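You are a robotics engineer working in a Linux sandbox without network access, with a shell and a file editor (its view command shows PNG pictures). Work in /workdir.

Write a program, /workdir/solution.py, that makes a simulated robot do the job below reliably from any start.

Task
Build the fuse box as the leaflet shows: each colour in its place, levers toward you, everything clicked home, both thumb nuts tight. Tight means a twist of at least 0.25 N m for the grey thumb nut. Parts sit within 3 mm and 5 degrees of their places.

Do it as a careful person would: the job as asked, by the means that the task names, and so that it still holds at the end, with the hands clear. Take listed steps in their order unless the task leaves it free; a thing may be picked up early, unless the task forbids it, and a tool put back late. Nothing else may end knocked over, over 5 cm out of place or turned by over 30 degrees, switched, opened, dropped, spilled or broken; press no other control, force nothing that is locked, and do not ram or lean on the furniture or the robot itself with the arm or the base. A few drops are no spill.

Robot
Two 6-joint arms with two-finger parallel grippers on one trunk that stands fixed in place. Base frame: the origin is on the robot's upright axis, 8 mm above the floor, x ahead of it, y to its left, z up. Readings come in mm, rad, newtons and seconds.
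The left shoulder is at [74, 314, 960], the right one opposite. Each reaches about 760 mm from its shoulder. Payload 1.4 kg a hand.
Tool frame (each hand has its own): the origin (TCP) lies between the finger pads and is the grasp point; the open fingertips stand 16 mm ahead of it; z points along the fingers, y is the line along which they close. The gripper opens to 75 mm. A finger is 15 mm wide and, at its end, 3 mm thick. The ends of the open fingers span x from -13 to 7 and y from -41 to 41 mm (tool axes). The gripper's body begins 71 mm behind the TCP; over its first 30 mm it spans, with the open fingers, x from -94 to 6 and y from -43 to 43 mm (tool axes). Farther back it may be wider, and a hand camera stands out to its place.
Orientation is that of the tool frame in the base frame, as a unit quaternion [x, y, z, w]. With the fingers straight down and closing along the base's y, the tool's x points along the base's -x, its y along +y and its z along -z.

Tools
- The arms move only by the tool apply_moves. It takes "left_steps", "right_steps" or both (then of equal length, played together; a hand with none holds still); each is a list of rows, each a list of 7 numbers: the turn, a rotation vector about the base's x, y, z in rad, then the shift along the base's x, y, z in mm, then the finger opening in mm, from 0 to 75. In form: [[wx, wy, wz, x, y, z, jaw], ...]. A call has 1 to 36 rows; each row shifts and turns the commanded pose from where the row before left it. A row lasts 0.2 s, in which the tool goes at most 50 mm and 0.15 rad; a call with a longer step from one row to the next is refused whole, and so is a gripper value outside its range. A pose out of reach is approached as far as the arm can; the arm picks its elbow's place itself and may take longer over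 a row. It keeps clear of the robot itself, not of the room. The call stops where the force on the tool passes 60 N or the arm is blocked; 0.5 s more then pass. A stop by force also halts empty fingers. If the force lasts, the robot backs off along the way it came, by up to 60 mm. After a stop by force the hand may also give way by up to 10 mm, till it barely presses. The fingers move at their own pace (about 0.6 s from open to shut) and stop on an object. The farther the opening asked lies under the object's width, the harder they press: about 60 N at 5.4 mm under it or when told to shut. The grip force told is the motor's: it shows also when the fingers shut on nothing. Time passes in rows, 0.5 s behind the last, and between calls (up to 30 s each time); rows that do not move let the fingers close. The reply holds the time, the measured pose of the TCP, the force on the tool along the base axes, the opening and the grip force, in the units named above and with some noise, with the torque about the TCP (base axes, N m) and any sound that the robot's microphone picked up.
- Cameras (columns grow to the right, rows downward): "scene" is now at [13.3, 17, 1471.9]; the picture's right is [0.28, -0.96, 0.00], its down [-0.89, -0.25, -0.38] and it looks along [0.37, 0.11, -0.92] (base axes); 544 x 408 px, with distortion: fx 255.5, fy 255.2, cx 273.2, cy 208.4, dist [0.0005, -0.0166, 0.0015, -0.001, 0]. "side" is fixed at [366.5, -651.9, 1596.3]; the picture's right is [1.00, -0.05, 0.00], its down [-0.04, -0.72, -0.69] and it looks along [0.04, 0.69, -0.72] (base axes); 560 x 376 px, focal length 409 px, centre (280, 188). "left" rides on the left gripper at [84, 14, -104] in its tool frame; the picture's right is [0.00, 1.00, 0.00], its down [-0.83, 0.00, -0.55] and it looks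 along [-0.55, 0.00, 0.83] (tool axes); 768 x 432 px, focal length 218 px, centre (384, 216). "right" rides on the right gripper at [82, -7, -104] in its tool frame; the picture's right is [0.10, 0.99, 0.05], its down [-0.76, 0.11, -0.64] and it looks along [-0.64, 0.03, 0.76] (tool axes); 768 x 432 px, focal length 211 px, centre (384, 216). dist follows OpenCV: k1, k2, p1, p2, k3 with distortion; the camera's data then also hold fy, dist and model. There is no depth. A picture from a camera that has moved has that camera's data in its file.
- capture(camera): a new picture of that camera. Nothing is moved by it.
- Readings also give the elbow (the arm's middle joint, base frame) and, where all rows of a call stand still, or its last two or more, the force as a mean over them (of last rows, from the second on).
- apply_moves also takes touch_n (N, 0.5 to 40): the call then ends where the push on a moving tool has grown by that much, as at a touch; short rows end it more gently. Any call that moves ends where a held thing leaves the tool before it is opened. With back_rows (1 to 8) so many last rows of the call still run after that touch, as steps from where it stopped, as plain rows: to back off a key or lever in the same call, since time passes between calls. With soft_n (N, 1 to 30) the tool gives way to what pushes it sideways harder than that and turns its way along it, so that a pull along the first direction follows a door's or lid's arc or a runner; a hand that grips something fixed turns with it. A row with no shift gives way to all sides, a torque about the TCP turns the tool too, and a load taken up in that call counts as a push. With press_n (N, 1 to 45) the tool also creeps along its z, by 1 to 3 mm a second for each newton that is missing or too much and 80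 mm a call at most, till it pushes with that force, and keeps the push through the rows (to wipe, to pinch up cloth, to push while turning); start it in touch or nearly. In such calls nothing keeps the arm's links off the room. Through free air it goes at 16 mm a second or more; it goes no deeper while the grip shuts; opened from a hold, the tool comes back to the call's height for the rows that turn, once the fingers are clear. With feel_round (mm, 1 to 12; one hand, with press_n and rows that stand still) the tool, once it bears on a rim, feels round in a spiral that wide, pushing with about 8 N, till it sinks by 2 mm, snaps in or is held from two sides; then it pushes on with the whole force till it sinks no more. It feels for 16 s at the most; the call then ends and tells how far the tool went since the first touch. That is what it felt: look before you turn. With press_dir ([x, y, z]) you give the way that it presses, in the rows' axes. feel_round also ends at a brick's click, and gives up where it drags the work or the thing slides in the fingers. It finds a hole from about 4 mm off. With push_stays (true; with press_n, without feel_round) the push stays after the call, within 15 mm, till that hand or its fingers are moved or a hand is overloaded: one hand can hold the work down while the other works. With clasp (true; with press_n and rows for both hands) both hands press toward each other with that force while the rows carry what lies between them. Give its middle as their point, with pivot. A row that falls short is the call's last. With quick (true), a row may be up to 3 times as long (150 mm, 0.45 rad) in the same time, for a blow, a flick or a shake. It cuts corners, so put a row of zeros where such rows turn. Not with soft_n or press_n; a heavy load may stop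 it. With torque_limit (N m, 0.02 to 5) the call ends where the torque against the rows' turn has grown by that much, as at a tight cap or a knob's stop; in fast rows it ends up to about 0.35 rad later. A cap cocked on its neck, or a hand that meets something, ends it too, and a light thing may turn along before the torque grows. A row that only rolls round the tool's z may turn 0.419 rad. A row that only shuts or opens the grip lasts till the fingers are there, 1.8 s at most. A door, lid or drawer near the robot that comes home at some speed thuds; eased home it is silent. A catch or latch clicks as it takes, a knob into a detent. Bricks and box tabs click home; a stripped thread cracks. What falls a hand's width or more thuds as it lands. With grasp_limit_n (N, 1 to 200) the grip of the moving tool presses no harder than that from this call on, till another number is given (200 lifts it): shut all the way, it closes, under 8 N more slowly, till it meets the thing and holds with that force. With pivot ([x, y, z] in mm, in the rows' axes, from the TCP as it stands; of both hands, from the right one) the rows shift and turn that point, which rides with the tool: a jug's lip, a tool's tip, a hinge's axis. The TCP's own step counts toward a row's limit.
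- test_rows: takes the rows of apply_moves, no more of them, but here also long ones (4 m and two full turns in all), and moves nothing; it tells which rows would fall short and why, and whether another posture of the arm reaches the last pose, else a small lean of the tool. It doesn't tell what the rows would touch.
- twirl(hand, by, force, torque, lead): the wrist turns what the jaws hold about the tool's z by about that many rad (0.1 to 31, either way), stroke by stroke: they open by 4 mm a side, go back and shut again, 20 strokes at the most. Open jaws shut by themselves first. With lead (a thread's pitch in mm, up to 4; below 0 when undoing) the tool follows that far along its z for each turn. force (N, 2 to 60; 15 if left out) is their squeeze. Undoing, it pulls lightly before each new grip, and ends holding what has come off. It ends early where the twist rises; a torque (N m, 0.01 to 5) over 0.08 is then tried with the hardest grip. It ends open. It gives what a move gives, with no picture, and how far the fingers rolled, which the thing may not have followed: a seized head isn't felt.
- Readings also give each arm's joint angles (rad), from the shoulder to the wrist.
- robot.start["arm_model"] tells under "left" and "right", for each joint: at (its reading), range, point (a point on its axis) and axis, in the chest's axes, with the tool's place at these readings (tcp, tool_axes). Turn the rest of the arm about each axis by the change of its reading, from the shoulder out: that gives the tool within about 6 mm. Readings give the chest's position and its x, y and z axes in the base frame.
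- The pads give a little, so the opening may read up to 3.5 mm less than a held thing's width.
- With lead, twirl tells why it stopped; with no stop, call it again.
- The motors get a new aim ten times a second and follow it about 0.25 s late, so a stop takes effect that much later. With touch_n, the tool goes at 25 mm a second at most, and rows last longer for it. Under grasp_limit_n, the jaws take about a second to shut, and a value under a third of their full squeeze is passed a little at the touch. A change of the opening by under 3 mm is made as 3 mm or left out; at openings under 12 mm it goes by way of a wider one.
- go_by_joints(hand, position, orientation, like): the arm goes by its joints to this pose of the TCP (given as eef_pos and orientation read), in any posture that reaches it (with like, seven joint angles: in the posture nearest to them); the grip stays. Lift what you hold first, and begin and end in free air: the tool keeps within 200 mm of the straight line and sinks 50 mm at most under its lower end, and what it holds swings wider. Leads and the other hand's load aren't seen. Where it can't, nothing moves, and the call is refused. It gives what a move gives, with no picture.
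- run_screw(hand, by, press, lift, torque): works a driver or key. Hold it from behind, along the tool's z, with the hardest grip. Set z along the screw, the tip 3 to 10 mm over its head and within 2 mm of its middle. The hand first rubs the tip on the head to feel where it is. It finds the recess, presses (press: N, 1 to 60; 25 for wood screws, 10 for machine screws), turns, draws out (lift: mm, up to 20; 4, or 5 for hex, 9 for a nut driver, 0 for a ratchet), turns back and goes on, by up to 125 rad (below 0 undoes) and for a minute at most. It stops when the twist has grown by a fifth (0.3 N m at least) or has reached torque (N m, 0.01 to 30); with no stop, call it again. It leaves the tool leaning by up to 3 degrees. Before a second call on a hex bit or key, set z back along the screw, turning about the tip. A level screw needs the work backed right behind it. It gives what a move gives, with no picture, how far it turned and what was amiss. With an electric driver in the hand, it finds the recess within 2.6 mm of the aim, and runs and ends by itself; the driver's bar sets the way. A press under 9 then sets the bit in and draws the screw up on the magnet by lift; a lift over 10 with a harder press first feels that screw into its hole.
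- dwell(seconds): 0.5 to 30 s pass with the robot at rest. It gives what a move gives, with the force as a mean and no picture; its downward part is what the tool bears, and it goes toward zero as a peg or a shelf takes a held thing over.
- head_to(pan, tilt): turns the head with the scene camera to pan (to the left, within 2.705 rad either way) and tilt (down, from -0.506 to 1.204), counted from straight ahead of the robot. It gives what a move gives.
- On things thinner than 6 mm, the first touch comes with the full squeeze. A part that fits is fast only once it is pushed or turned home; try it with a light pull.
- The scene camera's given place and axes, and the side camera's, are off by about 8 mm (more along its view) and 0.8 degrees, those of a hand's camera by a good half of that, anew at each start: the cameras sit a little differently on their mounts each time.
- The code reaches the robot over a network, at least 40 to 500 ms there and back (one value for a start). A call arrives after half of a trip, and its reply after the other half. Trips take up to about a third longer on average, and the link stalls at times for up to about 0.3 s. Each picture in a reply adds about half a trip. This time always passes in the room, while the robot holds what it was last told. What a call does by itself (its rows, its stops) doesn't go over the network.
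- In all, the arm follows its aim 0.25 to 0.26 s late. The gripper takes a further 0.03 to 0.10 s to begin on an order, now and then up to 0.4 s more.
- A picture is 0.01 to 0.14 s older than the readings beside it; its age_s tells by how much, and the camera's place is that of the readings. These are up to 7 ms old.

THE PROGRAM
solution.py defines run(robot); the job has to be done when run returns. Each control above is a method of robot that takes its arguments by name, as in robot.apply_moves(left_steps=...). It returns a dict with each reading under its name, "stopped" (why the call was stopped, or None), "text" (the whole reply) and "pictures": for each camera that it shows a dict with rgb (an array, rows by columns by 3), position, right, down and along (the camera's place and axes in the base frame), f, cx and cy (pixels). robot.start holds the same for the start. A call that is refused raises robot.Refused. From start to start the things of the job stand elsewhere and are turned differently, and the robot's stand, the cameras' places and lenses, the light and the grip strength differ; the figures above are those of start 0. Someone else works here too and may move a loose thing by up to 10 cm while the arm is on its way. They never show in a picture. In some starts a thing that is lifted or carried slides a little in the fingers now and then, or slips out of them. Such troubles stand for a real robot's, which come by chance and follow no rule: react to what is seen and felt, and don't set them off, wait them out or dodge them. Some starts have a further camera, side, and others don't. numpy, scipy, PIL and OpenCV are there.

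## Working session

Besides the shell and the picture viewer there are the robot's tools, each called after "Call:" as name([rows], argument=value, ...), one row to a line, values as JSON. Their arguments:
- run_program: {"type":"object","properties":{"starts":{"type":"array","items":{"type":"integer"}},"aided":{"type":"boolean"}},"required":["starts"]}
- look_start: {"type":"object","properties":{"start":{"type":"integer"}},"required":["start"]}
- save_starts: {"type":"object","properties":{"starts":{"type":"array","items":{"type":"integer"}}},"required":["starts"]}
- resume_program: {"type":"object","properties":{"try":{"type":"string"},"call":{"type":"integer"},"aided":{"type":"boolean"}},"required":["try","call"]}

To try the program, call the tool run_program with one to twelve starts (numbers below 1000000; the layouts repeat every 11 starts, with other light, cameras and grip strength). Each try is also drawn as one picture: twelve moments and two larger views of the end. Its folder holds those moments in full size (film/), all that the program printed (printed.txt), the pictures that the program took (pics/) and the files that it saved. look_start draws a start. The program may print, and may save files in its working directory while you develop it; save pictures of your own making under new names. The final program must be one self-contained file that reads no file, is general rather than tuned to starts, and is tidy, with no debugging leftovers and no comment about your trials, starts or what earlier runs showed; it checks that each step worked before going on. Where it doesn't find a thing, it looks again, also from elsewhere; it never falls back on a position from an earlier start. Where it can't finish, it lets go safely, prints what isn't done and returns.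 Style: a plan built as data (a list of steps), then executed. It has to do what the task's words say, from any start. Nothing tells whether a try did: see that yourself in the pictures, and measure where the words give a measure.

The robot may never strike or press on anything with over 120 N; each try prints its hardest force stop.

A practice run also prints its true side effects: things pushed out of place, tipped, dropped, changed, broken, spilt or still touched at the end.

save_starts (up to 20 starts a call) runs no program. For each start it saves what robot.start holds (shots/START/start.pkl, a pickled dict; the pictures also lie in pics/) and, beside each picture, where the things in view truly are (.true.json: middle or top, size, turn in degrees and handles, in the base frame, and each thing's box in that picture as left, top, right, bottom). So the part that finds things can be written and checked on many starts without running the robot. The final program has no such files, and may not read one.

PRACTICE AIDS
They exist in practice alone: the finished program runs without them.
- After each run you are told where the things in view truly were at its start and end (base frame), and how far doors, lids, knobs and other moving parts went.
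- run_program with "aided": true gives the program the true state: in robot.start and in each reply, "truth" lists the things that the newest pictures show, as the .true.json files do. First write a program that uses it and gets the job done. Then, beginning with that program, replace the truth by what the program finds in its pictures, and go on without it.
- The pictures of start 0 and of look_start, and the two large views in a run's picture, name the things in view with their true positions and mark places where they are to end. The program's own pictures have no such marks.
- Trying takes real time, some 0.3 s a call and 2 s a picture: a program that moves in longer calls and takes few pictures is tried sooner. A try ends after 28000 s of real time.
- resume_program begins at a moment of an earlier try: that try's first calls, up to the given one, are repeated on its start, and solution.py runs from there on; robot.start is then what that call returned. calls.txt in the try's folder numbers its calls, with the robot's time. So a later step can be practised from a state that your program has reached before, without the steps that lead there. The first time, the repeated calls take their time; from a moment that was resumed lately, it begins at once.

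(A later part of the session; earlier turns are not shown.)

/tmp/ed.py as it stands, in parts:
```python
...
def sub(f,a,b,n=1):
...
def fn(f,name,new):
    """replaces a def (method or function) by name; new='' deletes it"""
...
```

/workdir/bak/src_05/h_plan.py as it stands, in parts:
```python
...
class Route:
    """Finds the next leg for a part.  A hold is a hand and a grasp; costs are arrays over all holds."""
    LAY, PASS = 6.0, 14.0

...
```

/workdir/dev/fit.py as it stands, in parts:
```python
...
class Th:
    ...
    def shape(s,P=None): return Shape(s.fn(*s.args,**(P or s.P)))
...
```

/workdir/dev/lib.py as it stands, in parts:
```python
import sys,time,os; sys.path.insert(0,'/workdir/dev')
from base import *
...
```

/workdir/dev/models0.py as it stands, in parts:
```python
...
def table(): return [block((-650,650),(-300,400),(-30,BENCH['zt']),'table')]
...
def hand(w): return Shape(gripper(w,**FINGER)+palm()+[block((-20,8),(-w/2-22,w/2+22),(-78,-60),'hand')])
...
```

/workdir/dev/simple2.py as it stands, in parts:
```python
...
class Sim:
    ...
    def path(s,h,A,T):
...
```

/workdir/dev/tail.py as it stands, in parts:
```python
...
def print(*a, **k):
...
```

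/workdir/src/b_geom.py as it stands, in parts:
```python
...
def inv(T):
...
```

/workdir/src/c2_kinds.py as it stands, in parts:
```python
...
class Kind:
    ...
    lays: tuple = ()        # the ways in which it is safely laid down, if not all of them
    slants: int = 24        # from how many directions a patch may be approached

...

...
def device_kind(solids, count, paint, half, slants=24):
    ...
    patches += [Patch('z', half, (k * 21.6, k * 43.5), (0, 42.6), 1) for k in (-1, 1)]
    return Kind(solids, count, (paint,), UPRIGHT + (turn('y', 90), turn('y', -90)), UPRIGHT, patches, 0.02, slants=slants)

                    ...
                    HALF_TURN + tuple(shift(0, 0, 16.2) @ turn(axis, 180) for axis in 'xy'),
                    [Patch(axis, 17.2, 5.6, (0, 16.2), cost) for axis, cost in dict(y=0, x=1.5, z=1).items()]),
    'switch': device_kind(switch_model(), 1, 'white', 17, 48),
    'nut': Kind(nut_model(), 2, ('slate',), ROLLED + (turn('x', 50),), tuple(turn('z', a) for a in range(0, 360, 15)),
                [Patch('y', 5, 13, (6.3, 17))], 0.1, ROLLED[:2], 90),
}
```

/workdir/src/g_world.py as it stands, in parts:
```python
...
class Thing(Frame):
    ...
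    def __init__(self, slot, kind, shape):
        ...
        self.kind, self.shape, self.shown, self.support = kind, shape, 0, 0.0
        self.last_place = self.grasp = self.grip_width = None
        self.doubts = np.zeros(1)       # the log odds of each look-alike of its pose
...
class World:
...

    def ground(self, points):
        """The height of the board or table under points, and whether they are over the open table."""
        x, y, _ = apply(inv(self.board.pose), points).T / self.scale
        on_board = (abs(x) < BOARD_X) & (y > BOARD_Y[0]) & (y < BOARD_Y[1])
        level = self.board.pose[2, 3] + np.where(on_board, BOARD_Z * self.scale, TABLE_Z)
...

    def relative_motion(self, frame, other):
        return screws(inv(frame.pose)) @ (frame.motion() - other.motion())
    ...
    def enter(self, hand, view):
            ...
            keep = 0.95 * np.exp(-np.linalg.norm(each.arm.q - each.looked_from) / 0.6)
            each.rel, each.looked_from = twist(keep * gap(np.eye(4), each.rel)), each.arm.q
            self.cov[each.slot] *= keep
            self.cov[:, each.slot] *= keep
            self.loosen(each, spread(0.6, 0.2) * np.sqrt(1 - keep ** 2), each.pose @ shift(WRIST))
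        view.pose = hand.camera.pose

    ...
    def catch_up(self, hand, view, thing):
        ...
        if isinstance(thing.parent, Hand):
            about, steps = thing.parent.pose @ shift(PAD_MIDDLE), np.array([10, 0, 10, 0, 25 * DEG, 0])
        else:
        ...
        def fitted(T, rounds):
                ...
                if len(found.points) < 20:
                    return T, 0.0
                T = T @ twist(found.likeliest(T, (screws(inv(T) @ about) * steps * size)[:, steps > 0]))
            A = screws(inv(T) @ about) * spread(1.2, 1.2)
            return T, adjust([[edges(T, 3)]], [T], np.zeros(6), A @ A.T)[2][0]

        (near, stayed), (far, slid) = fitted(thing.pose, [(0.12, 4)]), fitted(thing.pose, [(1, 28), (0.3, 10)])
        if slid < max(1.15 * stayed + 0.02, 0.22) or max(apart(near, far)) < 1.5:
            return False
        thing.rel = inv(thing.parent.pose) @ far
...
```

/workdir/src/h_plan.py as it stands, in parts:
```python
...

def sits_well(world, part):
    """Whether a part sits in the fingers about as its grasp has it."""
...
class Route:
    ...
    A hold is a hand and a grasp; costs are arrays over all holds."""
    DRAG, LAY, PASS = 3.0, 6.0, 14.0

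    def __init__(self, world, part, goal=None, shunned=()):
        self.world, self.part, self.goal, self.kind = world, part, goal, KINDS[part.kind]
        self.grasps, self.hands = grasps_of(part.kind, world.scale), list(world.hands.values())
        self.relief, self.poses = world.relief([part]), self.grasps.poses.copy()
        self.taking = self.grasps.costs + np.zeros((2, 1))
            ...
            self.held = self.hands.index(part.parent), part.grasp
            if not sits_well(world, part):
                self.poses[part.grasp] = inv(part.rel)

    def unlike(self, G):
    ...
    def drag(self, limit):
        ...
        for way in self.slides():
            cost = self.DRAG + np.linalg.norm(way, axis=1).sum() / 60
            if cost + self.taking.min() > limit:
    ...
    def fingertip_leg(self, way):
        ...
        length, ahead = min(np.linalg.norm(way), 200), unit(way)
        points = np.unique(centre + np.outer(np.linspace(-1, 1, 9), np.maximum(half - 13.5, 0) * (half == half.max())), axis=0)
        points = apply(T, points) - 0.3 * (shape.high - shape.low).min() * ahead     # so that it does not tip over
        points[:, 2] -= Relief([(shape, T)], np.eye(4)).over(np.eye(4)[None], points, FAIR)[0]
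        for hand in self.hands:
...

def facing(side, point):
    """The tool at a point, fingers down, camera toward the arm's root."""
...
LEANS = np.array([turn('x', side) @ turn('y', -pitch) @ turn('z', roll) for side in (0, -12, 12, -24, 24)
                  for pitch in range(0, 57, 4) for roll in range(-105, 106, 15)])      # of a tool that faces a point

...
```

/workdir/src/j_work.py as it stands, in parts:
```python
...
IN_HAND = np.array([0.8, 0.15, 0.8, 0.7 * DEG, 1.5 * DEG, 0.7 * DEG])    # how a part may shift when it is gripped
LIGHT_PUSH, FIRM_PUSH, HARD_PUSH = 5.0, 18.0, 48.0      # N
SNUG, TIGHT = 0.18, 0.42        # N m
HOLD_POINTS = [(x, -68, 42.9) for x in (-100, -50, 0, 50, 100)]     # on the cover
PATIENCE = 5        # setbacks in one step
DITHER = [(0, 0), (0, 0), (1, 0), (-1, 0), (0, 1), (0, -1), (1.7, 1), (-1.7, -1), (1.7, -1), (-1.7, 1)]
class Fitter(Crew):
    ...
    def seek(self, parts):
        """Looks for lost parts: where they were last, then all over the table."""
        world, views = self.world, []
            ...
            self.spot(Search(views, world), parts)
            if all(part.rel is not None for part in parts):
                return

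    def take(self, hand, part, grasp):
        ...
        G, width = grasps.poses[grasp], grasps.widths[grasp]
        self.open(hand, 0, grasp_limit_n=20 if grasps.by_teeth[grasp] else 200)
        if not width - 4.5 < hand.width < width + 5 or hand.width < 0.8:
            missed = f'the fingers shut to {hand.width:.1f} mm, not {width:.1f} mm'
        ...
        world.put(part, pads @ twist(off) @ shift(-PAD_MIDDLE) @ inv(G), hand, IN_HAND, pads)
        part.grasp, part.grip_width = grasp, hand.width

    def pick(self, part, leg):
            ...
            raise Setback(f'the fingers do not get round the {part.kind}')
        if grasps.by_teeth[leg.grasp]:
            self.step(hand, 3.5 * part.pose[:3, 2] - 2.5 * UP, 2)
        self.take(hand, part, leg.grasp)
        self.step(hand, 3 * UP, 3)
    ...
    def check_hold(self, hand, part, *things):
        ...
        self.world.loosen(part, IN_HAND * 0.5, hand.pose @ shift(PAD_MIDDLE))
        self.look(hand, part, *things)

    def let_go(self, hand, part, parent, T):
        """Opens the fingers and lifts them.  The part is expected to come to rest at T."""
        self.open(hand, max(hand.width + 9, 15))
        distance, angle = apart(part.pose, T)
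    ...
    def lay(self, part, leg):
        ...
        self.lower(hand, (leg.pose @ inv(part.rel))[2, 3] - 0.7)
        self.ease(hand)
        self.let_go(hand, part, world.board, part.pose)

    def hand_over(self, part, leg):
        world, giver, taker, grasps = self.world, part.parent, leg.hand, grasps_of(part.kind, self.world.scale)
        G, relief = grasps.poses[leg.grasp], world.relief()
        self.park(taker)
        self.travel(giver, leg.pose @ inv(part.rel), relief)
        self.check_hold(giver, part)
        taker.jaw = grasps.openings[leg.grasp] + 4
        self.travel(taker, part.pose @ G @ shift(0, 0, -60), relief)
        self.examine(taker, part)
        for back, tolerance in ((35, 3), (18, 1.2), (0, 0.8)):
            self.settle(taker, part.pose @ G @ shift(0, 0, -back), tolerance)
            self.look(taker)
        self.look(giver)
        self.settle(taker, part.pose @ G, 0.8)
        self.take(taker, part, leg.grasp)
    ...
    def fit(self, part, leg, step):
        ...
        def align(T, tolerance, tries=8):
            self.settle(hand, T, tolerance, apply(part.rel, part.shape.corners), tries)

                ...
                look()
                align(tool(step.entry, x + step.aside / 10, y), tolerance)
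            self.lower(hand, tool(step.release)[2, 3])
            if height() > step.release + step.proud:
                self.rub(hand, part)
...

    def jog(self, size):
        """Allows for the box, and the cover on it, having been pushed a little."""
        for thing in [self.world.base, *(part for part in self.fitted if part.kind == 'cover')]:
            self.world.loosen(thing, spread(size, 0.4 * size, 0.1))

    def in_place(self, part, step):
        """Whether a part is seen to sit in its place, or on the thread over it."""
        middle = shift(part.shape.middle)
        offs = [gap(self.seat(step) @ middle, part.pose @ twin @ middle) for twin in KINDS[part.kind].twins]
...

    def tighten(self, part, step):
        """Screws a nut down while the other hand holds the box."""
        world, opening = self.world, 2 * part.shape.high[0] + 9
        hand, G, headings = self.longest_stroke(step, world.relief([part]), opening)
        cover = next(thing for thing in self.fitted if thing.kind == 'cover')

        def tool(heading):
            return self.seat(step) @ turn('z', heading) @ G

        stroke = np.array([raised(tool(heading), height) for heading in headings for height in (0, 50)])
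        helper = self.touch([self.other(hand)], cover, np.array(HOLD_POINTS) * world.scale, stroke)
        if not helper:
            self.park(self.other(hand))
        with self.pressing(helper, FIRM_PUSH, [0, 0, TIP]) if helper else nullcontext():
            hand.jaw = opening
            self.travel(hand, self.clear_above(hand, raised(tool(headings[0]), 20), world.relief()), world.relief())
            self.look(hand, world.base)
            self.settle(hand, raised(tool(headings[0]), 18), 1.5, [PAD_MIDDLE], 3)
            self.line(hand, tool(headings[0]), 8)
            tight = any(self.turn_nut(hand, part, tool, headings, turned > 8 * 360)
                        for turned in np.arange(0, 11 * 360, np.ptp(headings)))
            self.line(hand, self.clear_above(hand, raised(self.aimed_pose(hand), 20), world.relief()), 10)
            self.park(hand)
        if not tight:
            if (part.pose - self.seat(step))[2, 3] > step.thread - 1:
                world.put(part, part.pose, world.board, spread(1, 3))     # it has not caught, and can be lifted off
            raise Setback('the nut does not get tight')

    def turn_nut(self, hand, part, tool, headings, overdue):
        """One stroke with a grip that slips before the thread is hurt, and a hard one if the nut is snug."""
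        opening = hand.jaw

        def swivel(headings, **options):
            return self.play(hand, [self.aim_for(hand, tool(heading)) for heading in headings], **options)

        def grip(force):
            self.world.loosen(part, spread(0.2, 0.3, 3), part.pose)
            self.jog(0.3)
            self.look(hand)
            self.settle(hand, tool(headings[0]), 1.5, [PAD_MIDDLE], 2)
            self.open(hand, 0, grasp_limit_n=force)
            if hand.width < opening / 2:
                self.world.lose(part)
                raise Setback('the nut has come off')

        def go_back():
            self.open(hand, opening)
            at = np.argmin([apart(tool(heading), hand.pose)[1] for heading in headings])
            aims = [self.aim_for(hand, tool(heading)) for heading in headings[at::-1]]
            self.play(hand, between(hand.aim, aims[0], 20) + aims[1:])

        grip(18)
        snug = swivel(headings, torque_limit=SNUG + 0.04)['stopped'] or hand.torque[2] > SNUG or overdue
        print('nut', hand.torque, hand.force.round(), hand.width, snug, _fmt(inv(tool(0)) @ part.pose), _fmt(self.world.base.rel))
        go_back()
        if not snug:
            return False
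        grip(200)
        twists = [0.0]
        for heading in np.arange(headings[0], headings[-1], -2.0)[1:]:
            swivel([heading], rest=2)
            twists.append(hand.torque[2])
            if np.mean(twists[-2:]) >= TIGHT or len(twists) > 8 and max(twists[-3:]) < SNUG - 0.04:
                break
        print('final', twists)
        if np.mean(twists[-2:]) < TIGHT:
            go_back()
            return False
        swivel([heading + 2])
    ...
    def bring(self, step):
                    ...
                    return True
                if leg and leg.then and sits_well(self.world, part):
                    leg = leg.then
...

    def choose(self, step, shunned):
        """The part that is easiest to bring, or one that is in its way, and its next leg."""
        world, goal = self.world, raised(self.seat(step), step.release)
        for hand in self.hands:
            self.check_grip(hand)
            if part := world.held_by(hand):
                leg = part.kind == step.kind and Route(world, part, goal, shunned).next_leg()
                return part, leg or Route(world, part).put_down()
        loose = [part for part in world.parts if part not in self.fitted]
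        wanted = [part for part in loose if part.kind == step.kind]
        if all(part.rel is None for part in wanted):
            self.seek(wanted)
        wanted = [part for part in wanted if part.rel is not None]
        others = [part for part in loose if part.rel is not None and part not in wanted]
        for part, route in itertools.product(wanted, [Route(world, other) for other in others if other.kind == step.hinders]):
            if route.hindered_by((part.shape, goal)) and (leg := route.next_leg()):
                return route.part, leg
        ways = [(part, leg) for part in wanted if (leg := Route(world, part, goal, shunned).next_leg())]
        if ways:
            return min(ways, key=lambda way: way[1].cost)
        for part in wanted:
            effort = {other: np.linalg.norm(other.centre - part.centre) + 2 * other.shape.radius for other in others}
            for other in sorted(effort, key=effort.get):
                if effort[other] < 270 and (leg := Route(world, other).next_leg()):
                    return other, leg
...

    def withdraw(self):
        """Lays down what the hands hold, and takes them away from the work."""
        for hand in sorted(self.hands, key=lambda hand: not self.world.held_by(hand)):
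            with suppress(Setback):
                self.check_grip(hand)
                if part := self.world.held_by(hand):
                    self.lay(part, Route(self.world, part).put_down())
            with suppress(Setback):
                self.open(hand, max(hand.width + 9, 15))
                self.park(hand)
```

```bash
cd /workdir; cat dev/ed.py; cat > /tmp/e1.py <<'EOF'
import sys; sys.path.insert(0,'/workdir/dev')
from ed import *
J='j_work'; H='h_plan'; G='g_world'
# holds
sub(G,"self.last_place = self.grasp = self.grip_width = None","self.last_place = self.grasp = self.hold = self.grip_width = None")
fn(H,'sits_well','''def note_slide(part):
    """Tells whether a part sits in the fingers otherwise than planned, and if so, plans with it as it sits."""
    distance, angle = apart(inv(part.rel) @ shift(PAD_MIDDLE), part.hold @ shift(PAD_MIDDLE))
    if slid := distance > 4 or angle > 7:
        part.hold = inv(part.rel)
    return slid
''')
sub(H,"""            if not sits_well(world, part):
                self.poses[part.grasp] = inv(part.rel)
""","""            note_slide(part)
            self.poses[part.grasp] = part.hold
""")
sub(H,"def __init__(self, world, part, goal=None, shunned=()):","def __init__(self, world, part, goal=None, shunned=(), without=()):")
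sub(H,"world.relief([part]), self.grasps.poses.copy()","world.relief([part, *without]), self.grasps.poses.copy()")
sub(J,"leg.then and sits_well(self.world, part)","leg.then and not note_slide(part)")
sub(J,"grasp_limit_n=20 if grasps.by_teeth[grasp] else 200","grasp_limit_n=200")
sub(J,"if not width - 4.5 < hand.width < width + 5 or hand.width < 0.8:","if not width - 4 < hand.width < width + 2.5:")
sub(J,"part.grasp, part.grip_width = grasp, hand.width","part.grasp, part.hold, part.grip_width = grasp, G, hand.width")
sub(J,"""        if grasps.by_teeth[leg.grasp]:
            self.step(hand, 3.5 * part.pose[:3, 2] - 2.5 * UP, 2)
""","""        if part.centre[2] < world.ground(part.centre)[0] + 4:       # a thin part is taken right at the ground
            self.step(hand, -2.5 * UP, 2)
""")
sub(J,"""        self.look(hand, part, *things)

    def let_go""","""        self.look(hand, part, *things)
        if note_slide(part):
            raise Setback(f'the {part.kind} has slid in the fingers')

    def let_go""")
sub(J,"""        self.ease(hand)
        self.let_go(hand, part, world.board, part.pose)
""","""        self.ease(hand)
        self.let_go(hand, part, world.board, part.pose)
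        for _ in range(4):
            self.open(hand, 0)
            if hand.width > 1.5:
                self.wipe(hand, relief)
                world.loosen(part, spread(8, 20, 0.2))

    def wipe(self, hand, relief):
        \"\"\"Levers off what clings to a finger, by setting the fingers on the ground at another slant.\"\"\"
        tips = self.aimed_pose(hand) @ shift(0, 0, TIP)
        poses = np.array([tips @ turn('y', pitch) @ shift(0, 0, -TIP) for pitch in (-30, 30)])
        self.open(hand, hand.width + 20)
        self.line(hand, poses[np.argmin(reach_cost(hand, raised(poses, -25)) + relief.cost(poses, hand.width) + poses[:, 2, 2])])
        self.lower(hand, hand.pose[2, 3] - 45)
        self.step(hand, 35 * UP, 8)
""")
sub(J,"""            if hand.width > 1.5:
                self.wipe(hand, relief)
                world.loosen(part, spread(8, 20, 0.2))
""","""            if hand.width < 1.5:
                return
            self.wipe(hand, relief)
""")
# fit
sub(J,"            self.settle(hand, T, tolerance, apply(part.rel, part.shape.corners), tries)","            return self.settle(hand, T, tolerance, apply(part.rel, part.shape.corners), tries)")
sub(J,"""                look()
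                align(tool(step.entry, x + step.aside / 10, y), tolerance)
""","""                look()
                miss = align(tool(step.entry, x + step.aside / 10, y), tolerance)
            if miss > 3.5:
                raise Setback(f'the {part.kind} cannot be lined up')
""")
fn(J,'jog','''    def jog(self, size):
        """Allows for the box having been pushed a little, and the cover on it within its play."""
        world = self.world
        world.loosen(world.base, spread(size, 0.4 * size, 0.1))
        for part, step in self.fitted.items():
            if part.kind == 'cover':
                world.fade(part, inv(world.base.pose) @ self.seat(step), 1 - 0.25 * size, spread(1, 0.5, 0.4))
''')
sub(G,"""            each.rel, each.looked_from = twist(keep * gap(np.eye(4), each.rel)), each.arm.q
            self.cov[each.slot] *= keep
            self.cov[:, each.slot] *= keep
            self.loosen(each, spread(0.6, 0.2) * np.sqrt(1 - keep ** 2), each.pose @ shift(WRIST))
""","""            self.fade(each, np.eye(4), keep, spread(0.6, 0.2), each.pose @ shift(WRIST))
            each.looked_from = each.arm.q
""")
sub(G,"""    def relative_motion(""","""    def fade(self, frame, usual, keep, play, about=None):
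        \"\"\"Keeps only a share of what is known of how a frame stands off its usual pose, within its play.\"\"\"
        frame.rel = nudge(usual, keep * gap(usual, frame.rel))
        self.cov[frame.slot] *= keep
        self.cov[:, frame.slot] *= keep
        self.loosen(frame, play * np.sqrt(1 - keep ** 2), about)

    def relative_motion(""")
EOF
python3 /tmp/e1.py; grep -n "def gap" -A6 src/b_geom.py; grep -n "def nudge" -A5 src/b_geom.py; grep -n "def twist" -A4 src/b_geom.py; cat src/f_find.py
```

```text
import re
def sub(f,a,b,n=1):
    p=f'/workdir/src/{f}.py' if '/' not in f else f; s=open(p).read(); assert s.count(a)>=1,(f,a); assert n!=1 or s.count(a)==1,(f,a,s.count(a)); open(p,'w').write(s.replace(a,b))
def fn(f,name,new):
    """replaces a def (method or function) by name; new='' deletes it"""
    p=f'/workdir/src/{f}.py' if '/' not in f else f; L=open(p).read().split('\n')
    i=[k for k,l in enumerate(L) if re.match(r'\s*(def|class) '+name+r'\b',l)]; assert len(i)==1,(name,i); i=i[0]
    ind=len(L[i])-len(L[i].lstrip()); j=i+1
    while j<len(L) and (not L[j].strip() or len(L[j])-len(L[j].lstrip())>ind): j+=1
    if new:
        while not L[j-1].strip(): j-=1
    open(p,'w').write('\n'.join(L[:i]+(new.strip('\n').split('\n') if new else [])+L[j:]))
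56:def gap(A, B):
57-    """The nudge that takes A to B."""
58-    return np.r_[B[:3, 3] - A[:3, 3], rotvec(B[:3, :3] @ A[:3, :3].T)]
59-
60-
61-def apart(A, B):
62-    """Distance in mm and angle in degrees between two poses."""
51:def nudge(T, v):
52-    """T shifted and turned about its own origin, along the axes that it is given in."""
53-    return pose(spin(v[3:6]) @ T[:3, :3], T[:3, 3] + v[:3])
54-
55-
56-def gap(A, B):
34:def twist(v):
35-    """The pose of a shift (first three numbers) and a rotation vector (last three)."""
36-    return pose(spin(v[3:6]), v[:3])
37-
38-


# --------------------------------------------------------------------------------------------
# Finding things by their colours
# --------------------------------------------------------------------------------------------

BINS = (24, 56, 56)     # brightness and two hues
GROUND = ('wood', 'table', 'mat')


def colour_codes(rgb):
    light, *hues = np.moveaxis(np.log(rgb + 25) @ HUE_AXES, -1, 0)
    stretch = 27 / np.sqrt(np.hypot(*hues) + 0.12)
    places = [(light - 5.8) * 6] + [hue * stretch + 28 for hue in hues]
    return np.ravel_multi_index([place.astype(np.int32) for place in places], BINS, mode='clip')


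def colour_odds(name, rgb):
    """Log odds of each colour code for a paint on faces that look sideways, and on faces that look up."""
    chance, tables, ground = np.random.default_rng(0), [], name in GROUND
    doubt, shadow = (0.1, 0.65) if ground else (0.25, 0.3)
    for level, wander, bounce, gloss in ((0.56, 0.33, 0.085 if name == 'white' else 0.14, 0.02), (1, 0.17, 0.02, 0.08)):
        a, b, c, d, e = chance.normal(size=(5, 20000, 1))
        colour = np.mean(rgb) + (rgb - np.mean(rgb)) * np.exp(doubt * a)
        colour += chance.normal(size=colour.shape) * 0.2 * doubt * np.ptp(rgb)
        warmth = (bounce * abs(c) + 0.02 * np.roll(c, 1) - 0.01) * [0.8, 0, -1]
        colour *= level * np.exp(wander * b - shadow * np.maximum(e - 0.3, 0) + warmth)
        colour += (230 - colour) * gloss * np.maximum(d, 0) ** 2 * (not ground)
        if name == 'fir':       # it shows in thin lines only, which blend with what is around
            colour += (colour[:, 1:2] * [1.25, 1, 0.45] - colour) * np.clip(0.15 + 0.25 * np.roll(d, 2), 0, 0.6)
            colour *= np.exp(0.3 * d) * 0.8 / np.sqrt(level)
            colour += (PAINTS['wood'] - colour) * np.clip(0.2 * np.roll(d, 1), 0, 0.4)
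        codes = colour_codes(np.clip(colour + chance.normal(size=colour.shape) * 2, 0, 255))
        density = gaussian_filter(np.bincount(codes, minlength=np.prod(BINS)).reshape(BINS).astype(float), 0.7)
        tables.append(np.log(60 * density / density.max() + 1).ravel())
    return np.array(tables, np.float32)


@cache
def palette_odds(palette):
    return np.array([colour_odds(name, rgb) for name, rgb in zip(PAINTS, palette)])


def learn_colours(views, items):
    """From known items: gains that make a camera's white white, and the paints as it then shows them."""
    seen = {name: [] for name in ('white',) + GROUND}
    for view in views:
        drawing = Drawing(view, items + view.own, fine=1)
        paint = (drawing.paint * (drawing.rise > 0.9))[drawing.face]
        for name, found in seen.items():
            found.append(view.rgb[cv2.erode((paint == PAINT[name]).astype(np.uint8), np.ones((3, 3))) > 0][::7])
    palette = np.array(list(PAINTS.values()), np.float32)
    white = np.vstack(seen.pop('white'))
    cast = np.median(unit(white[white.max(1) <= max(250, np.percentile(white.max(1), 10))]), axis=0)
    gain = palette[PAINT['white']] / cast / np.percentile(np.linalg.norm(white, axis=1), 60)
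    for name, found in seen.items():
        found = np.vstack(found) * gain
        hues = (np.log(found + 25) @ HUE_AXES)[:, 1:]
        commonest = np.median(hues, axis=0)
        for _ in range(6):
            near = np.linalg.norm(hues - commonest, axis=1)
            near = near <= np.percentile(near, 35)
            commonest = hues[near].mean(0)
        palette[PAINT[name]] = np.percentile(found[near], 60, axis=0)
    return gain.astype(np.float32), palette


class Search:
    """Looks in several views for what the known items leave unexplained."""

    def __init__(self, views, world, without=()):
        self.views, self.ground, self.chance = views, world.ground, world.chance
        self.level = world.board.pose[2, 3]
        self.codes = [colour_codes(view.rgb).astype(np.int32) for view in views]
        self.odds = [palette_odds(tuple(map(tuple, view.palette))) for view in views]
        self.explain(world.items(without))

    def explain(self, items):
        self.items, self.known, self.nearness = items, [], []
        for view, code, odds in zip(self.views, self.codes, self.odds):
            drawing = Drawing(view, items + view.own, fine=1)
            paint = drawing.paint[drawing.face]
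            known = odds[paint, (drawing.rise > 0.7).astype(int)[drawing.face], code]
            known = np.where(paint > 0, known, odds[1:].max((0, 1))[code] - 0.5)
            self.known.append(np.maximum(known, 0.7))
            self.nearness.append(drawing.nearness)

    def score(self, shape, poses, count=240):
        """From -1 to 1: how much better the pictures are explained with the shape at each pose."""
        points, normals, paints = (a[:count] for a in shape.dots)
        points, normals = np.c_[points, np.ones(len(points))].T.astype(np.float32), normals.T.astype(np.float32)
        looks = (2 * paints + (poses[:, 2, :3] @ normals > 0.7)) * np.prod(BINS)
        total, weight = np.outer([-0.03, 0.1], np.full(len(poses), len(paints)))
        for view, code, odds, known, nearness in zip(self.views, self.codes, self.odds, self.known, self.nearness):
            M = (inv(view.pose) @ poses)[:, :3].astype(np.float32)
            middle = view.pixels(M[:, :, 3])
            some = np.flatnonzero((M[:, 2, 3] > 40) & (abs(middle - view.centre) < view.size * 0.6).all(1))
            local, facing = M[some] @ points, M[some, :, :3] @ normals
            near = 1 / np.maximum(local[:, 2], 10)
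            u, v = ((local[:, k] * near * view.f + view.centre[k]).astype(np.int32) for k in (0, 1))
            inside = (u >= 0) & (u < view.size[0]) & (v >= 0) & (v < view.size[1])
            at = (v * view.size[0] + u) * inside
            share = np.maximum(-(local * facing).sum(1), 0) / (local ** 2).sum(1) * view.f
            share *= inside & (nearness.take(at) * (local[:, 2] - 6) < 1)
            gain = np.clip((odds.take(looks[some] + code.take(at)) - known.take(at)) / 2.5, -1, 1)
            total[some] += (share * gain).sum(1)
            weight[some] += share.sum(1)
        return total / weight

    def evidence(self, shape, T):
        """How many pixels the shape covers at this pose, and how many more of them it explains better than worse."""
        gains = [np.zeros(20)]
        for view, code, odds, known in zip(self.views, self.codes, self.odds, self.known):
            if view.shows(apply(T, shape.middle)):
                (u0, v0), (u1, v1) = window = view.window([(shape, T)], 1)
                drawing = Drawing(view, [(shape, T)] + self.items + view.own, window, fine=1)
                paint = drawing.paint[drawing.face]
                gain = odds[paint, (drawing.rise > 0.7).astype(int)[drawing.face], code[v0:v1, u0:u1]] - known[v0:v1, u0:u1]
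                gain = np.where(np.isin(paint, FICKLE), np.maximum(2.5 - known[v0:v1, u0:u1], 0), gain)
                gains.append(np.clip(gain / 2.5, -1, 1)[drawing.mask(0)])
        return sum(map(len, gains)), sum(map(np.sum, gains))

    def in_the_open(self, shape, poses):
        centres = poses[:, :3] @ [*shape.middle, 1]
        return np.all([(abs(apply(inv(T), centres + up * UP) - other.middle) > other.high - other.middle - 2).any(1)
                       for other, T in self.items if other.radius < 200 for up in (0, 20)], axis=0)

    def merit(self, shape, rests, poses, count=240):
        """The score, less something for poses that lean, float or sink."""
        corners = poses[:, :3, :3] @ shape.corners[::3].T + poses[:, :3, 3:]
        level = self.ground(corners.transpose(0, 2, 1).reshape(-1, 3))[0].reshape(corners[:, 2].shape)
        height = (corners[:, 2] - level).min(1)
        lean = 1 - (poses[:, 2, :3] @ np.array(rests)[:, 2, :3].T).max(1)
        return self.score(shape, poses, count) - np.minimum(5 * lean, 0.1) - np.minimum((height - 1) ** 2 / 250, 0.6)

    def guesses(self, shape, rests, paint, count):
        """Resting poses that put a point of this paint on an unexplained pixel of its colour."""
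        poses = [np.zeros((0, 4, 4))]
        points, normals, paints = shape.dots
        pairs = np.argwhere((np.array(rests)[:, 2, :3] @ normals.T > (0.5 if paint == 'white' else -0.5)) & (paints == PAINT[paint]))
        for view, code, odds, known in zip(self.views, self.codes, self.odds, self.known):
            own = odds[PAINT[paint], 1] if paint == 'white' else odds[PAINT[paint]].max(0)
            likely = (own > odds[1:].max((0, 1)) - 2)[code] & (own[code] > known + 1.5)
            pixels = np.argwhere(likely)[:, ::-1] + 0.5
            spots = view.on_level(pixels, self.level + 20)
            pixels = pixels[self.ground(spots)[1] & (np.linalg.norm(spots - view.pose[:3, 3], axis=1) < 900)]
            if len(pixels) < 3 or not len(pairs):
                continue
            n = min(count // len(self.views), 50 * len(pixels))
            pixels = pixels[self.chance.integers(len(pixels), size=n)]
            rest, point = pairs[self.chance.integers(len(pairs), size=n)].T
            T = np.array(rests)[rest]
            T[:, :3, :3] = Rotation.from_rotvec(self.chance.uniform(0, 2 * np.pi, (n, 1)) * UP).as_matrix() @ T[:, :3, :3]
            arm = np.einsum('nij,nj->ni', T[:, :3, :3], points[point])
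            rise = arm[:, 2:] - (T[:, 2, :3] @ shape.corners.T).min(1, keepdims=True)
            level = self.ground(view.on_level(pixels, self.level + rise))[0]
            T[:, :3, 3] = view.on_level(pixels, level[:, None] + rise) - arm
            poses.append(T[self.ground(T[:, :3, 3])[1]])
        return np.concatenate(poses)

    def improve(self, shape, rests, T):
        """Climbs from a pose to the best one nearby."""
        middle = shift(shape.middle)
        for size in (1.0, 0.8, 0.6, 0.45, 0.3, 0.2):
            steps = self.chance.normal(size=(160, 6)) * self.freedom(shape) * size
            steps[0] = 0
            poses = np.tile(T @ middle, (len(steps), 1, 1))
            poses[:, :3, :3] = Rotation.from_rotvec(steps[:, 3:]).as_matrix() @ poses[:, :3, :3]
            poses[:, :3, 3] += steps[:, :3]
            best = np.argsort(-self.merit(shape, rests, poses @ inv(middle), 140))[:5]
            T = nudge(T @ middle, steps[best].mean(0)) @ inv(middle)
        return T

    @staticmethod
    def freedom(shape):
        """How far a roughly known pose may be off."""
        return np.r_[5, 5, 2, np.array([2, 2, 7]) / max(shape.radius, 20)]

    def settle(self, shape, T, reaches=(5, 3, 2)):
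        """Fits a pose to the edges in the nearest views.  Gives it with the share of edges that were found."""
        centre = apply(T, shape.middle)
        views = sorted((v for v in self.views if v.shows(centre)), key=lambda v: np.linalg.norm(v.pose[:3, 3] - centre))
        for reach in reaches:
            sets = [Edges(Drawing(view, [(shape, T)] + self.items + view.own, view.window([(shape, T)], 8)), 0, reach)
                    for view in views[:7]]
            A = screws(inv(T) @ shift(centre)) * self.freedom(shape) * max(0.7, reach / 6)
            x, _, support = adjust([[edges for edges in sets if len(edges.points)]], [T], np.zeros(6), A @ A.T)
            T = T @ twist(x)
        return T, support[0]

    def best(self, shape, rests, poses, count=8):
        """The best pose near any of these, with its merit by colours and by edges."""
        poses = poses[self.in_the_open(shape, poses)]
        for dots, kept in ((16, 5000), (60, 500), (240, 500)):
            poses = poses[np.argsort(-self.score(shape, poses, dots))[:kept]]
        found, tried = [], np.zeros(len(poses))
        while len(poses) and len(found) < 2 * count:
            found.append(self.improve(shape, rests, poses[0]))
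            away = np.linalg.norm((poses - poses[0])[:, :3] @ [*shape.middle, 1], axis=1)
            alike = (poses[:, :3, :3] * poses[0, :3, :3]).sum((1, 2)) > 2.5
            tried += away < 50
            keep = ((away > 0.4 * shape.radius) | ~alike) & (tried < 5 + count * (away.max() < 50))
            poses, tried = poses[keep], tried[keep]
        found = np.reshape(found, (-1, 4, 4))
        scores = self.merit(shape, rests, found) - 2 * ~self.in_the_open(shape, found)
        best = [self.settle(shape, found[i]) for i in np.argsort(-scores)[:count] if scores[i] > -0.05]
        best = [(self.merit(shape, rests, T[None])[0] + 2 * support, T) for T, support in best
                if support > 0.1 and self.in_the_open(shape, T[None])[0]]
        return max(best, key=lambda pair: pair[0], default=(0, None))

    def find(self, part, rests, paints, enough):
        """Where a part lies, if it is in sight.  Where it seems to be, all ways of lying are tried."""
        shape = part.shape
        merit, T = self.best(shape, rests, np.concatenate([self.guesses(shape, rests, paint, 30000) for paint in paints]))
        if 0.2 < merit < 1:
            x, y, _ = centre = apply(T, shape.middle)
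            poses = np.array([turn('z', a) @ rest @ shift(-shape.middle) for rest in rests for a in range(0, 360, 5)])
            poses[:, 2, 3] += self.ground(centre)[0] - (poses[:, 2, :3] @ shape.corners.T + poses[:, 2, 3:]).min(1)
            poses = np.concatenate([shift(x + a, y + b, 0) @ poses for a in range(-8, 9, 4) for b in range(-8, 9, 4)])
            merit, T = max((merit, T), self.best(shape, rests, poses), key=lambda pair: pair[0])
        return T if merit > enough else None

    def rivals(self, part):
        """The poses that look like a part's own, and for each how much better (log) it agrees with the pictures."""
        shape, kind, T = part.shape, KINDS[part.kind], part.pose
        poses = [T] + [T @ A for A in kind.look_alikes]
        if isinstance(part.parent, Hand):
            misfits = [abs(np.ptp(apply(inv(part.parent.pose) @ U, shape.corners)[:, 1]) - part.parent.width) for U in poses]
            possible = np.array(misfits) < misfits[0] + 1.5
        else:
            ups = np.array([(rest @ twin)[2, :3] for rest in kind.rests for twin in kind.twins])
            possible = [U is T or (ups @ U[2, :3]).max() > 0.8 for U in poses]
            poses = [shift((apply(T, shape.corners).min(0) - apply(U, shape.corners).min(0)) * UP) @ U for U in poses]
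        area, evidence, support = np.zeros((3, len(poses)))
        for k in np.flatnonzero(possible):
            poses[k], support[k] = self.settle(shape, poses[k])
            area[k], evidence[k] = self.evidence(shape, poses[k])
        evidence += max(0.3 * area.max() - evidence[possible].max(), 0)
        worth = np.log(np.maximum(evidence, 1) * (support + 0.3))
        return poses[1:], np.where(possible, np.clip(worth - worth[0], -1, 3), -1)[1:]

    def has_moved(self, part):
        """Whether a part is plainly seen near by, but not where it was taken to be."""
        shape, kind = part.shape, KINDS[part.kind]
        T, support = self.settle(shape, part.pose)
        T = self.find(part, kind.rests, kind.paints, max(self.merit(shape, kind.rests, T[None])[0] + 2 * support + 0.3, 0.6))
        return T is not None and 10 < cdist(apply(T, shape.corners), apply(part.pose, shape.corners)).min(1).max() < 150


def from_above(view, image, z, x, y):
    """The image laid onto the level z, in steps of 3 mm."""
    X, Y = np.meshgrid(np.arange(*x, 3.0), np.arange(*y, 3.0), indexing='ij')
    return np.log(sample(image, view.project(np.dstack([X, Y, np.full(X.shape, z)]))) + 25)


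def find_base(view, shapes, guess, distance, turns):
    """The base's rough pose near a guess, by comparing top views.  Gives the likeness and the pose."""
    x, y, z = guess[:3, 3].round() + 8 * UP
    seen = from_above(view, view.rgb, z, (x - 120 - distance, x + 120 + distance),
                      (y - 150 - distance, y + 150 + distance))
    found = []
    for angle in turns:
        T = guess @ turn('z', angle)
        drawn = Drawing(view, [(shape, T) for shape in shapes], fine=1).rgb
        model = from_above(view, drawn, z, (x - 120, x + 120), (y - 150, y + 150))
        _, likeness, _, (j, i) = cv2.minMaxLoc(cv2.matchTemplate(seen, model, cv2.TM_CCOEFF_NORMED))
        found.append((likeness, shift(3 * i - distance, 3 * j - distance, 0) @ T))
    return max(found, key=lambda pair: pair[0])
```

```bash
cd /workdir; cat > /tmp/e2.py <<'EOF'
import sys; sys.path.insert(0,'/workdir/dev')
from ed import *
J='j_work'; H='h_plan'; G='g_world'; K='c2_kinds'
sub(J,"SNUG, TIGHT = 0.18, 0.42 ","SNUG, TIGHT = 0.18, 0.45 ")
sub(J,"PATIENCE = 5 ","PATIENCE = 8 ")
fn(J,'tighten','''    def tighten(self, part, step):
        """Screws a nut down while the other hand holds the box."""
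        world, opening = self.world, 2 * part.shape.high[0] + 9
        hand, G, headings = self.longest_stroke(step, world.relief([part]), opening)
        cover = next(thing for thing in self.fitted if thing.kind == 'cover')

        def tool(heading):
            return self.seat(step) @ turn('z', heading) @ G

        stroke = np.array([raised(tool(heading), height) for heading in headings for height in (0, 50)])
        helper = self.touch([self.other(hand)], cover, np.array(HOLD_POINTS) * world.scale, stroke)
        if not helper:
            self.park(self.other(hand))
        with self.pressing(helper, FIRM_PUSH, [0, 0, TIP]) if helper else nullcontext():
            hand.jaw = opening
            self.travel(hand, self.clear_above(hand, raised(tool(headings[0]), 20), world.relief()), world.relief())
            self.jog(0.5)
            self.look(hand, world.base)
            self.examine(hand, part)
            if not self.in_place(part, step):
                world.put(part, part.pose, world.board, spread(1, 3))
                raise Setback('the nut is not on its stud')
            self.settle(hand, raised(tool(headings[0]), 18), 1.5, [PAD_MIDDLE], 3)
            self.line(hand, tool(headings[0]), 8)
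            try:
                tight = any(self.turn_nut(hand, part, tool, headings, turned > 8 * 360)
                            for turned in np.arange(0, 11 * 360, np.ptp(headings)))
            finally:
                self.open(hand, opening)
            self.line(hand, self.clear_above(hand, raised(self.aimed_pose(hand), 20), world.relief()), 10)
            self.park(hand)
        if not tight:
            if (part.pose - self.seat(step))[2, 3] > step.thread - 1:
                world.put(part, part.pose, world.board, spread(1, 3))     # it has not caught, and can be lifted off
            raise Setback('the nut does not get tight')
''')
fn(J,'turn_nut','''    def turn_nut(self, hand, part, tool, headings, overdue):
        """One stroke with a grip that slips before the thread is hurt, and a hard one if the nut is snug."""
        opening = hand.jaw

        def swivel(headings):
            self.play(hand, [self.aim_for(hand, tool(heading)) for heading in headings], rest=2)
            return hand.torque[2]

        def grip(force):
            self.world.loosen(part, spread(0.2, 0.3, 3), part.pose)
            self.jog(0.3)
            self.look(hand)
            self.settle(hand, tool(headings[0]), 1.5, [PAD_MIDDLE], 2)
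            self.open(hand, 0, grasp_limit_n=force)
            if hand.width < 1.6 * part.shape.high[0]:
                raise Setback('the fingers miss the nut')

        def go_back(last):
            self.open(hand, opening)
            self.play(hand, [self.aim_for(hand, tool(heading)) for heading in headings[headings >= last][::-1]])

        grip(18)
        snug = swivel(headings) > SNUG or overdue
        print('nut', hand.torque, hand.force.round(), hand.width, snug, _fmt(inv(tool(0)) @ part.pose), _fmt(self.world.base.rel))
        go_back(headings[-1])
        if not snug:
            return False
        grip(200)
        twists = [0.0] * 3
        for heading in np.arange(headings[0], headings[-1], -3.0)[1:]:
            twists.append(swivel([heading]))
            if np.mean(twists[-4:]) >= TIGHT:
                print('final', twists)
                swivel([heading + 3])
                return True
            if len(twists) > 10 and max(twists[-3:]) < SNUG - 0.04:
                break
        print('final', twists)
        go_back(heading)
        return False
''')
fn(J,'choose','''    def choose(self, step, shunned):
        """The part that is easiest to bring, or one that is in its way, and its next leg."""
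        world, goal = self.world, raised(self.seat(step), step.release)
        for hand in self.hands:
            self.check_grip(hand)
            if part := world.held_by(hand):
                leg = part.kind == step.kind and Route(world, part, goal, shunned).next_leg()
                return part, leg or Route(world, part).put_down()
        wanted = [part for part in world.parts if part.kind == step.kind and part not in self.fitted]
        if all(part.rel is None for part in wanted):
            self.seek(wanted)
        loose = [part for part in world.parts if part.rel is not None and part not in self.fitted]
        wanted = [part for part in wanted if part in loose]
        for part, route in itertools.product(wanted, [Route(world, other) for other in loose if other.kind == step.hinders]):
            if route.hindered_by((part.shape, goal)) and (leg := route.next_leg()):
                return route.part, leg
        ways = [first_move(world, part, loose, goal, shunned) for part in wanted]
        _, part, leg = min(ways, key=lambda way: way[0], default=[None] * 3)
        if not leg:
            for part in wanted:
                world.lose(part)
            raise Setback('no way to bring it is found' if wanted else 'it is not in sight')
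        return part, leg
''')
sub(H,'''def facing(side, point):''','''def first_move(world, part, loose, goal=None, shunned=()):
    """The cost of bringing a part, and what to move first, by which leg: it may pay to clear loose neighbours away."""
    def plan(without):
        leg = Route(world, part, goal, shunned, without).next_leg()
        return leg.cost if leg else np.inf, part, leg

    own, loose = plan([]), [other for other in loose if other is not part]
    near = [other for other in loose if np.linalg.norm(other.centre - part.centre) + other.shape.radius < 150 + part.shape.radius]
    if not near or own[0] < 2 * Route.LAY or (free := plan(near)[0]) + Route.LAY + 3 >= own[0]:
        return own
    for other in sorted(near, key=lambda other: -other.shape.radius):
        if plan([each for each in near if each is not other])[0] < free + 2:
            near.remove(other)
    ways = [first_move(world, other, loose) for other in near]
    if not ways or (total := free + sum(Route.LAY + way[0] for way in ways)) >= own[0]:
        return own
    return total, *min(ways, key=lambda way: way[0])[1:]


def facing(side, point):''')
fn(J,'withdraw','''    def withdraw(self):
        """Lays down what the hands hold, and takes them away from the work."""
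        for hand in sorted(self.hands, key=lambda hand: not self.world.held_by(hand)):
            for _ in range(3):
                with suppress(Setback):
                    self.check_grip(hand)
                    if part := self.world.held_by(hand):
                        self.lay(part, Route(self.world, part).put_down())
            with suppress(Setback):
                self.open(hand, max(hand.width + 9, 15))
                self.park(hand)
''')
# catch_up
sub(G,"about, steps = thing.parent.pose @ shift(PAD_MIDDLE), np.array([10, 0, 10, 0, 25 * DEG, 0])",
"""slide = min(10, 0.25 * thing.shape.radius)
            about, steps = thing.parent.pose @ shift(PAD_MIDDLE), np.array([slide, 0, slide, 0, 25 * DEG, 0])""")
sub(G,"""                    return T, 0.0
""","""                    return T, 0.0, 0
""")
sub(G,"""            A = screws(inv(T) @ about) * spread(1.2, 1.2)
            return T, adjust([[edges(T, 3)]], [T], np.zeros(6), A @ A.T)[2][0]

        (near, stayed), (far, slid) = fitted(thing.pose, [(0.12, 4)]), fitted(thing.pose, [(1, 28), (0.3, 10)])
        if slid < max(1.15 * stayed + 0.02, 0.22) or max(apart(near, far)) < 1.5:
""","""            A, found = screws(inv(T) @ about) * spread(1.2, 1.2), edges(T, 3)
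            return T, adjust([[found]], [T], np.zeros(6), A @ A.T)[2][0], len(found.points)

        near, stayed, before = fitted(thing.pose, [(0.12, 4)])
        far, slid, after = fitted(thing.pose, [(1, 28), (0.3, 10)])
        if slid < max(1.15 * stayed + 0.02, 0.22) or slid * after < 1.1 * stayed * before or max(apart(near, far)) < 1.5:
""")
# drags
sub(H,"    DRAG, LAY, PASS = 3.0, 6.0, 14.0","    LAY, PASS = 6.0, 14.0")
sub(H,"self.DRAG","self.kind.drag",2)
sub(K,"    slants: int = 24 ","    drag: float = 3.0       # the cost of sliding it, which is high if it tips easily\n    slants: int = 24 ")
sub(K,"0.02, slants=slants)","0.02, (), 12, slants)")
sub(K,"ROLLED[:2], 90)","ROLLED[:2], 20, 90)")
sub(K,"z=1).items()]),","z=1).items()], drag=12),")
sub(H,"np.maximum(half - 13.5, 0)","np.maximum(half - max(half.min(), 7), 0)")
sub(H,"""apply(T, points) - 0.3 * (shape.high - shape.low).min() * ahead     # so that it does not tip over
""","""apply(T, points) - 0.15 * (shape.high - shape.low).min() * ahead     # so that it does not tip over
        points = points[self.world.ground(points)[0] == self.world.ground(points)[0].max()]
""")
sub(H,"for pitch in range(0, 57, 4)","for pitch in range(0, 65, 4)")
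sub(J,"LIGHT_PUSH, FIRM_PUSH, HARD_PUSH = 5.0,","LIGHT_PUSH, FIRM_PUSH, HARD_PUSH = 7.0,")
EOF
python3 /tmp/e2.py; cat dev/mk.sh /tmp/all.sh; cat dev/runmock.py; python3 dev/build.py all
```

```text
#!/bin/bash
# mk.sh first last svs... : mock in two processes
export OMP_NUM_THREADS=1; a=$1; b=$2; shift; shift
printf '%s\n' "$@" | xargs -P2 -I{} sh -c "timeout 1500 python3 /workdir/dev/runmock.py $a $b {} > /tmp/m_{}.txt 2>&1"
for s in "$@"; do grep -hv -e "^   off" -e "^nut \[" -e "^final" /tmp/m_$s.txt | sed 's/^\[0\] //' | cut -c1-150 | uniq | tail -${N:-20}; done
N=200 /workdir/dev/mk.sh 0 19 17_0 15_1 14_2 17_3 12_4 9_5 13_6 12_7 14_8 11_9 9_10 > /tmp/all.txt 2>&1
"""runmock.py SV first last : runs PLAN[first:last] on a mock, earlier parts placed"""
exec(open('/workdir/dev/lib.py').read()); exec(open('/workdir/dev/mock.py').read()); exec(open('/workdir/dev/trace.py').read())
_drag=Fitter.drag; _braced=braced; PEND=[]
def _d(self,part,leg): PEND[:]=[(min((t for t in self.robot.things if t[0]==part.kind),key=lambda t:apart(t[1],part.pose)[0]),leg.way)]; _drag(self,part,leg)
def braced(*a):
    while PEND: t,w=PEND.pop(); t[1]=shift(w)@t[1]
    return _braced(*a)
Fitter.drag=_d
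def topview(F,name='a',extra=()):
    W=F.world; v=View(dict(rgb=np.zeros((420,1200,3),np.uint8),f=3000,cx=600,cy=290,right=[1,0,0],down=[0,-1,0],along=[0,0,-1],position=[0,0,3000])); v.pose=W.board.pose@v.pose
    return np.clip(Drawing(v,W.items()[:-1]+list(extra)).rgb,0,255).astype(np.uint8)
def mockup(a,first):
    F0=load_state(open(f'/workdir/dev/sv/{a}.ck','rb').read()); W0=F0.world; st=int(a.split('_')[1])
    M=Mock(st%11,dict(scale=W0.scale,board=W0.board.pose,parts=[],leaflet=W0.leaflet_rel)); F=Fitter(M); W=F.world
    W.correct(np.r_[W0.scale-1,np.zeros(STATES-1)]); W.put(W.board,W0.board.pose,None,spread(0,0)); W.put(W.base,W0.board.pose,W.board,spread(0,0)); W.doubt(); W.cov*=.02; W.fix_scale(); W.leaflet_rel=W0.leaflet_rel
    for p,q in zip(W.parts,W0.parts):
        if q.rel is not None: W.put(p,q.pose,W.board,spread(1,1))
        if q.rel is not None and flat_pose(W,p) is not None: W.put(p,flat_pose(W,p),W.board,spread(1,1))
    for step in PLAN[:first]:
        p=[p for p in W.parts if p.kind==step.kind and p not in F.fitted][0]; F.fitted[p]=step; W.put(p,F.seat(step),W.base,spread(.3,.3))
    M.things=[[p.kind,p.pose.copy()]+[1]*(p in F.fitted) for p in W.parts if p.rel is not None]
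    return F,M
if len(sys.argv)>3:
  first,last=map(int,sys.argv[1:3])
  for a in sys.argv[3:]:
    F,M=mockup(a,first); t=time.time()
    for step in PLAN[first:last]:
        if not F.bring(step): print('FAILED',step.kind)
    print('start',a,'calls',M.calls,'pics',M.pics,'time',round(time.time()-t),flush=True)
144344
```

```bash
cd /workdir; cat > /tmp/e3.py <<'EOF'
import sys; sys.path.insert(0,'/workdir/dev')
from ed import *
J='j_work'; F='f_find'
sub(F,"self.views, self.ground, self.chance = views, world.ground, world.chance","self.views, self.world, self.chance = views, world, world.chance")
sub(F,"""    def explain(self, items):""","""    def ground(self, points):
        return self.world.ground(points)

    def explain(self, items):""")
sub(F,'''def from_above(''','''class Rummage(Search):
    """A search for parts that have fallen into the box or onto other things, where they may lie at a slant."""

    @cached_property
    def relief(self):
        return self.world.relief()

    def ground(self, points):
        heights = self.relief.over(np.eye(4)[None], points.reshape(-1, 3), BARE).reshape(points.shape[:-1])
        level, in_bounds = self.world.ground(points)
        return np.maximum(points[..., 2] - heights, level), in_bounds

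    def in_the_open(self, shape, poses):
        centres = poses[:, :3] @ [*shape.middle, 1]
        return centres[:, 2] > self.ground(centres)[0]

    @staticmethod
    def freedom(shape):
        return np.r_[5, 5, 4, np.full(3, 7 / max(shape.radius, 20))]

    def find(self, part, rests, paints, enough):
        slants = [turn(axis, angle) for axis in 'xy' for angle in (-36, -18, 0, 18, 36)]
        return super().find(part, [slant @ rest for rest in KINDS[part.kind].rests for slant in slants], paints, enough + 0.1)


def from_above(''')
sub(J,"""            if all(part.rel is not None for part in parts):
                return
""","""            if any(part.rel is not None for part in parts):
                return
        self.spot(Rummage(views, world), parts)
""")
sub(J,"Looks for lost parts: where they were last, then all over the table.","Looks for lost parts: where they were last, then all over the table, and at last on other things.")
EOF
python3 /tmp/e3.py; python3 dev/build.py all; (/tmp/all.sh &) ; sleep 560; cat /tmp/m_17_0.txt | grep -v '^   off' | cut -c1-120 | grep -v -e 'fit c' -e '^nut \[' -e ^final | head -60
```

```text
145490
[0] nut drag c18.7 l from[103.0,109.0,6.0] by[-0.0,50.0,0.0] at[1.0,7.0,20.0] lean27
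[0] nut drag c14.2 l from[103.0,159.0,6.0] by[-200.0,0.0,0.0] at[-5.0,10.0,20.0] lean34
[0] cover pick c16.5 r at[-114,-29,53] yx z[0.0,-0.7,-0.7] sk0 lean45
[0] cover lay c0.0 [310.0,0.0]
[0] cover pick c4.6 l at[-114,-12,50] yx z[0.0,-0.0,-1.0] sk0 lean0
[0] strip pick c9.2 r at[0,0,8] yy z[0.3,0.0,-1.0] sk0 lean15
[0] strip lay c0.0 [310.0,0.0]
[0] strip pick c1.5 l at[0,0,9] yy z[0.0,0.0,-1.0] sk0 lean0
[0] nut pick c2.1 l at[0,0,12] yy z[0.3,0.0,-1.0] sk0 lean15
[0] nut pick c3.4 l at[0,0,16] yy z[-0.5,0.0,-0.9] sk0 lean30
start 17_0 calls 196 pics 77 time 36bash: /tmp/all.sh: Permission denied
```

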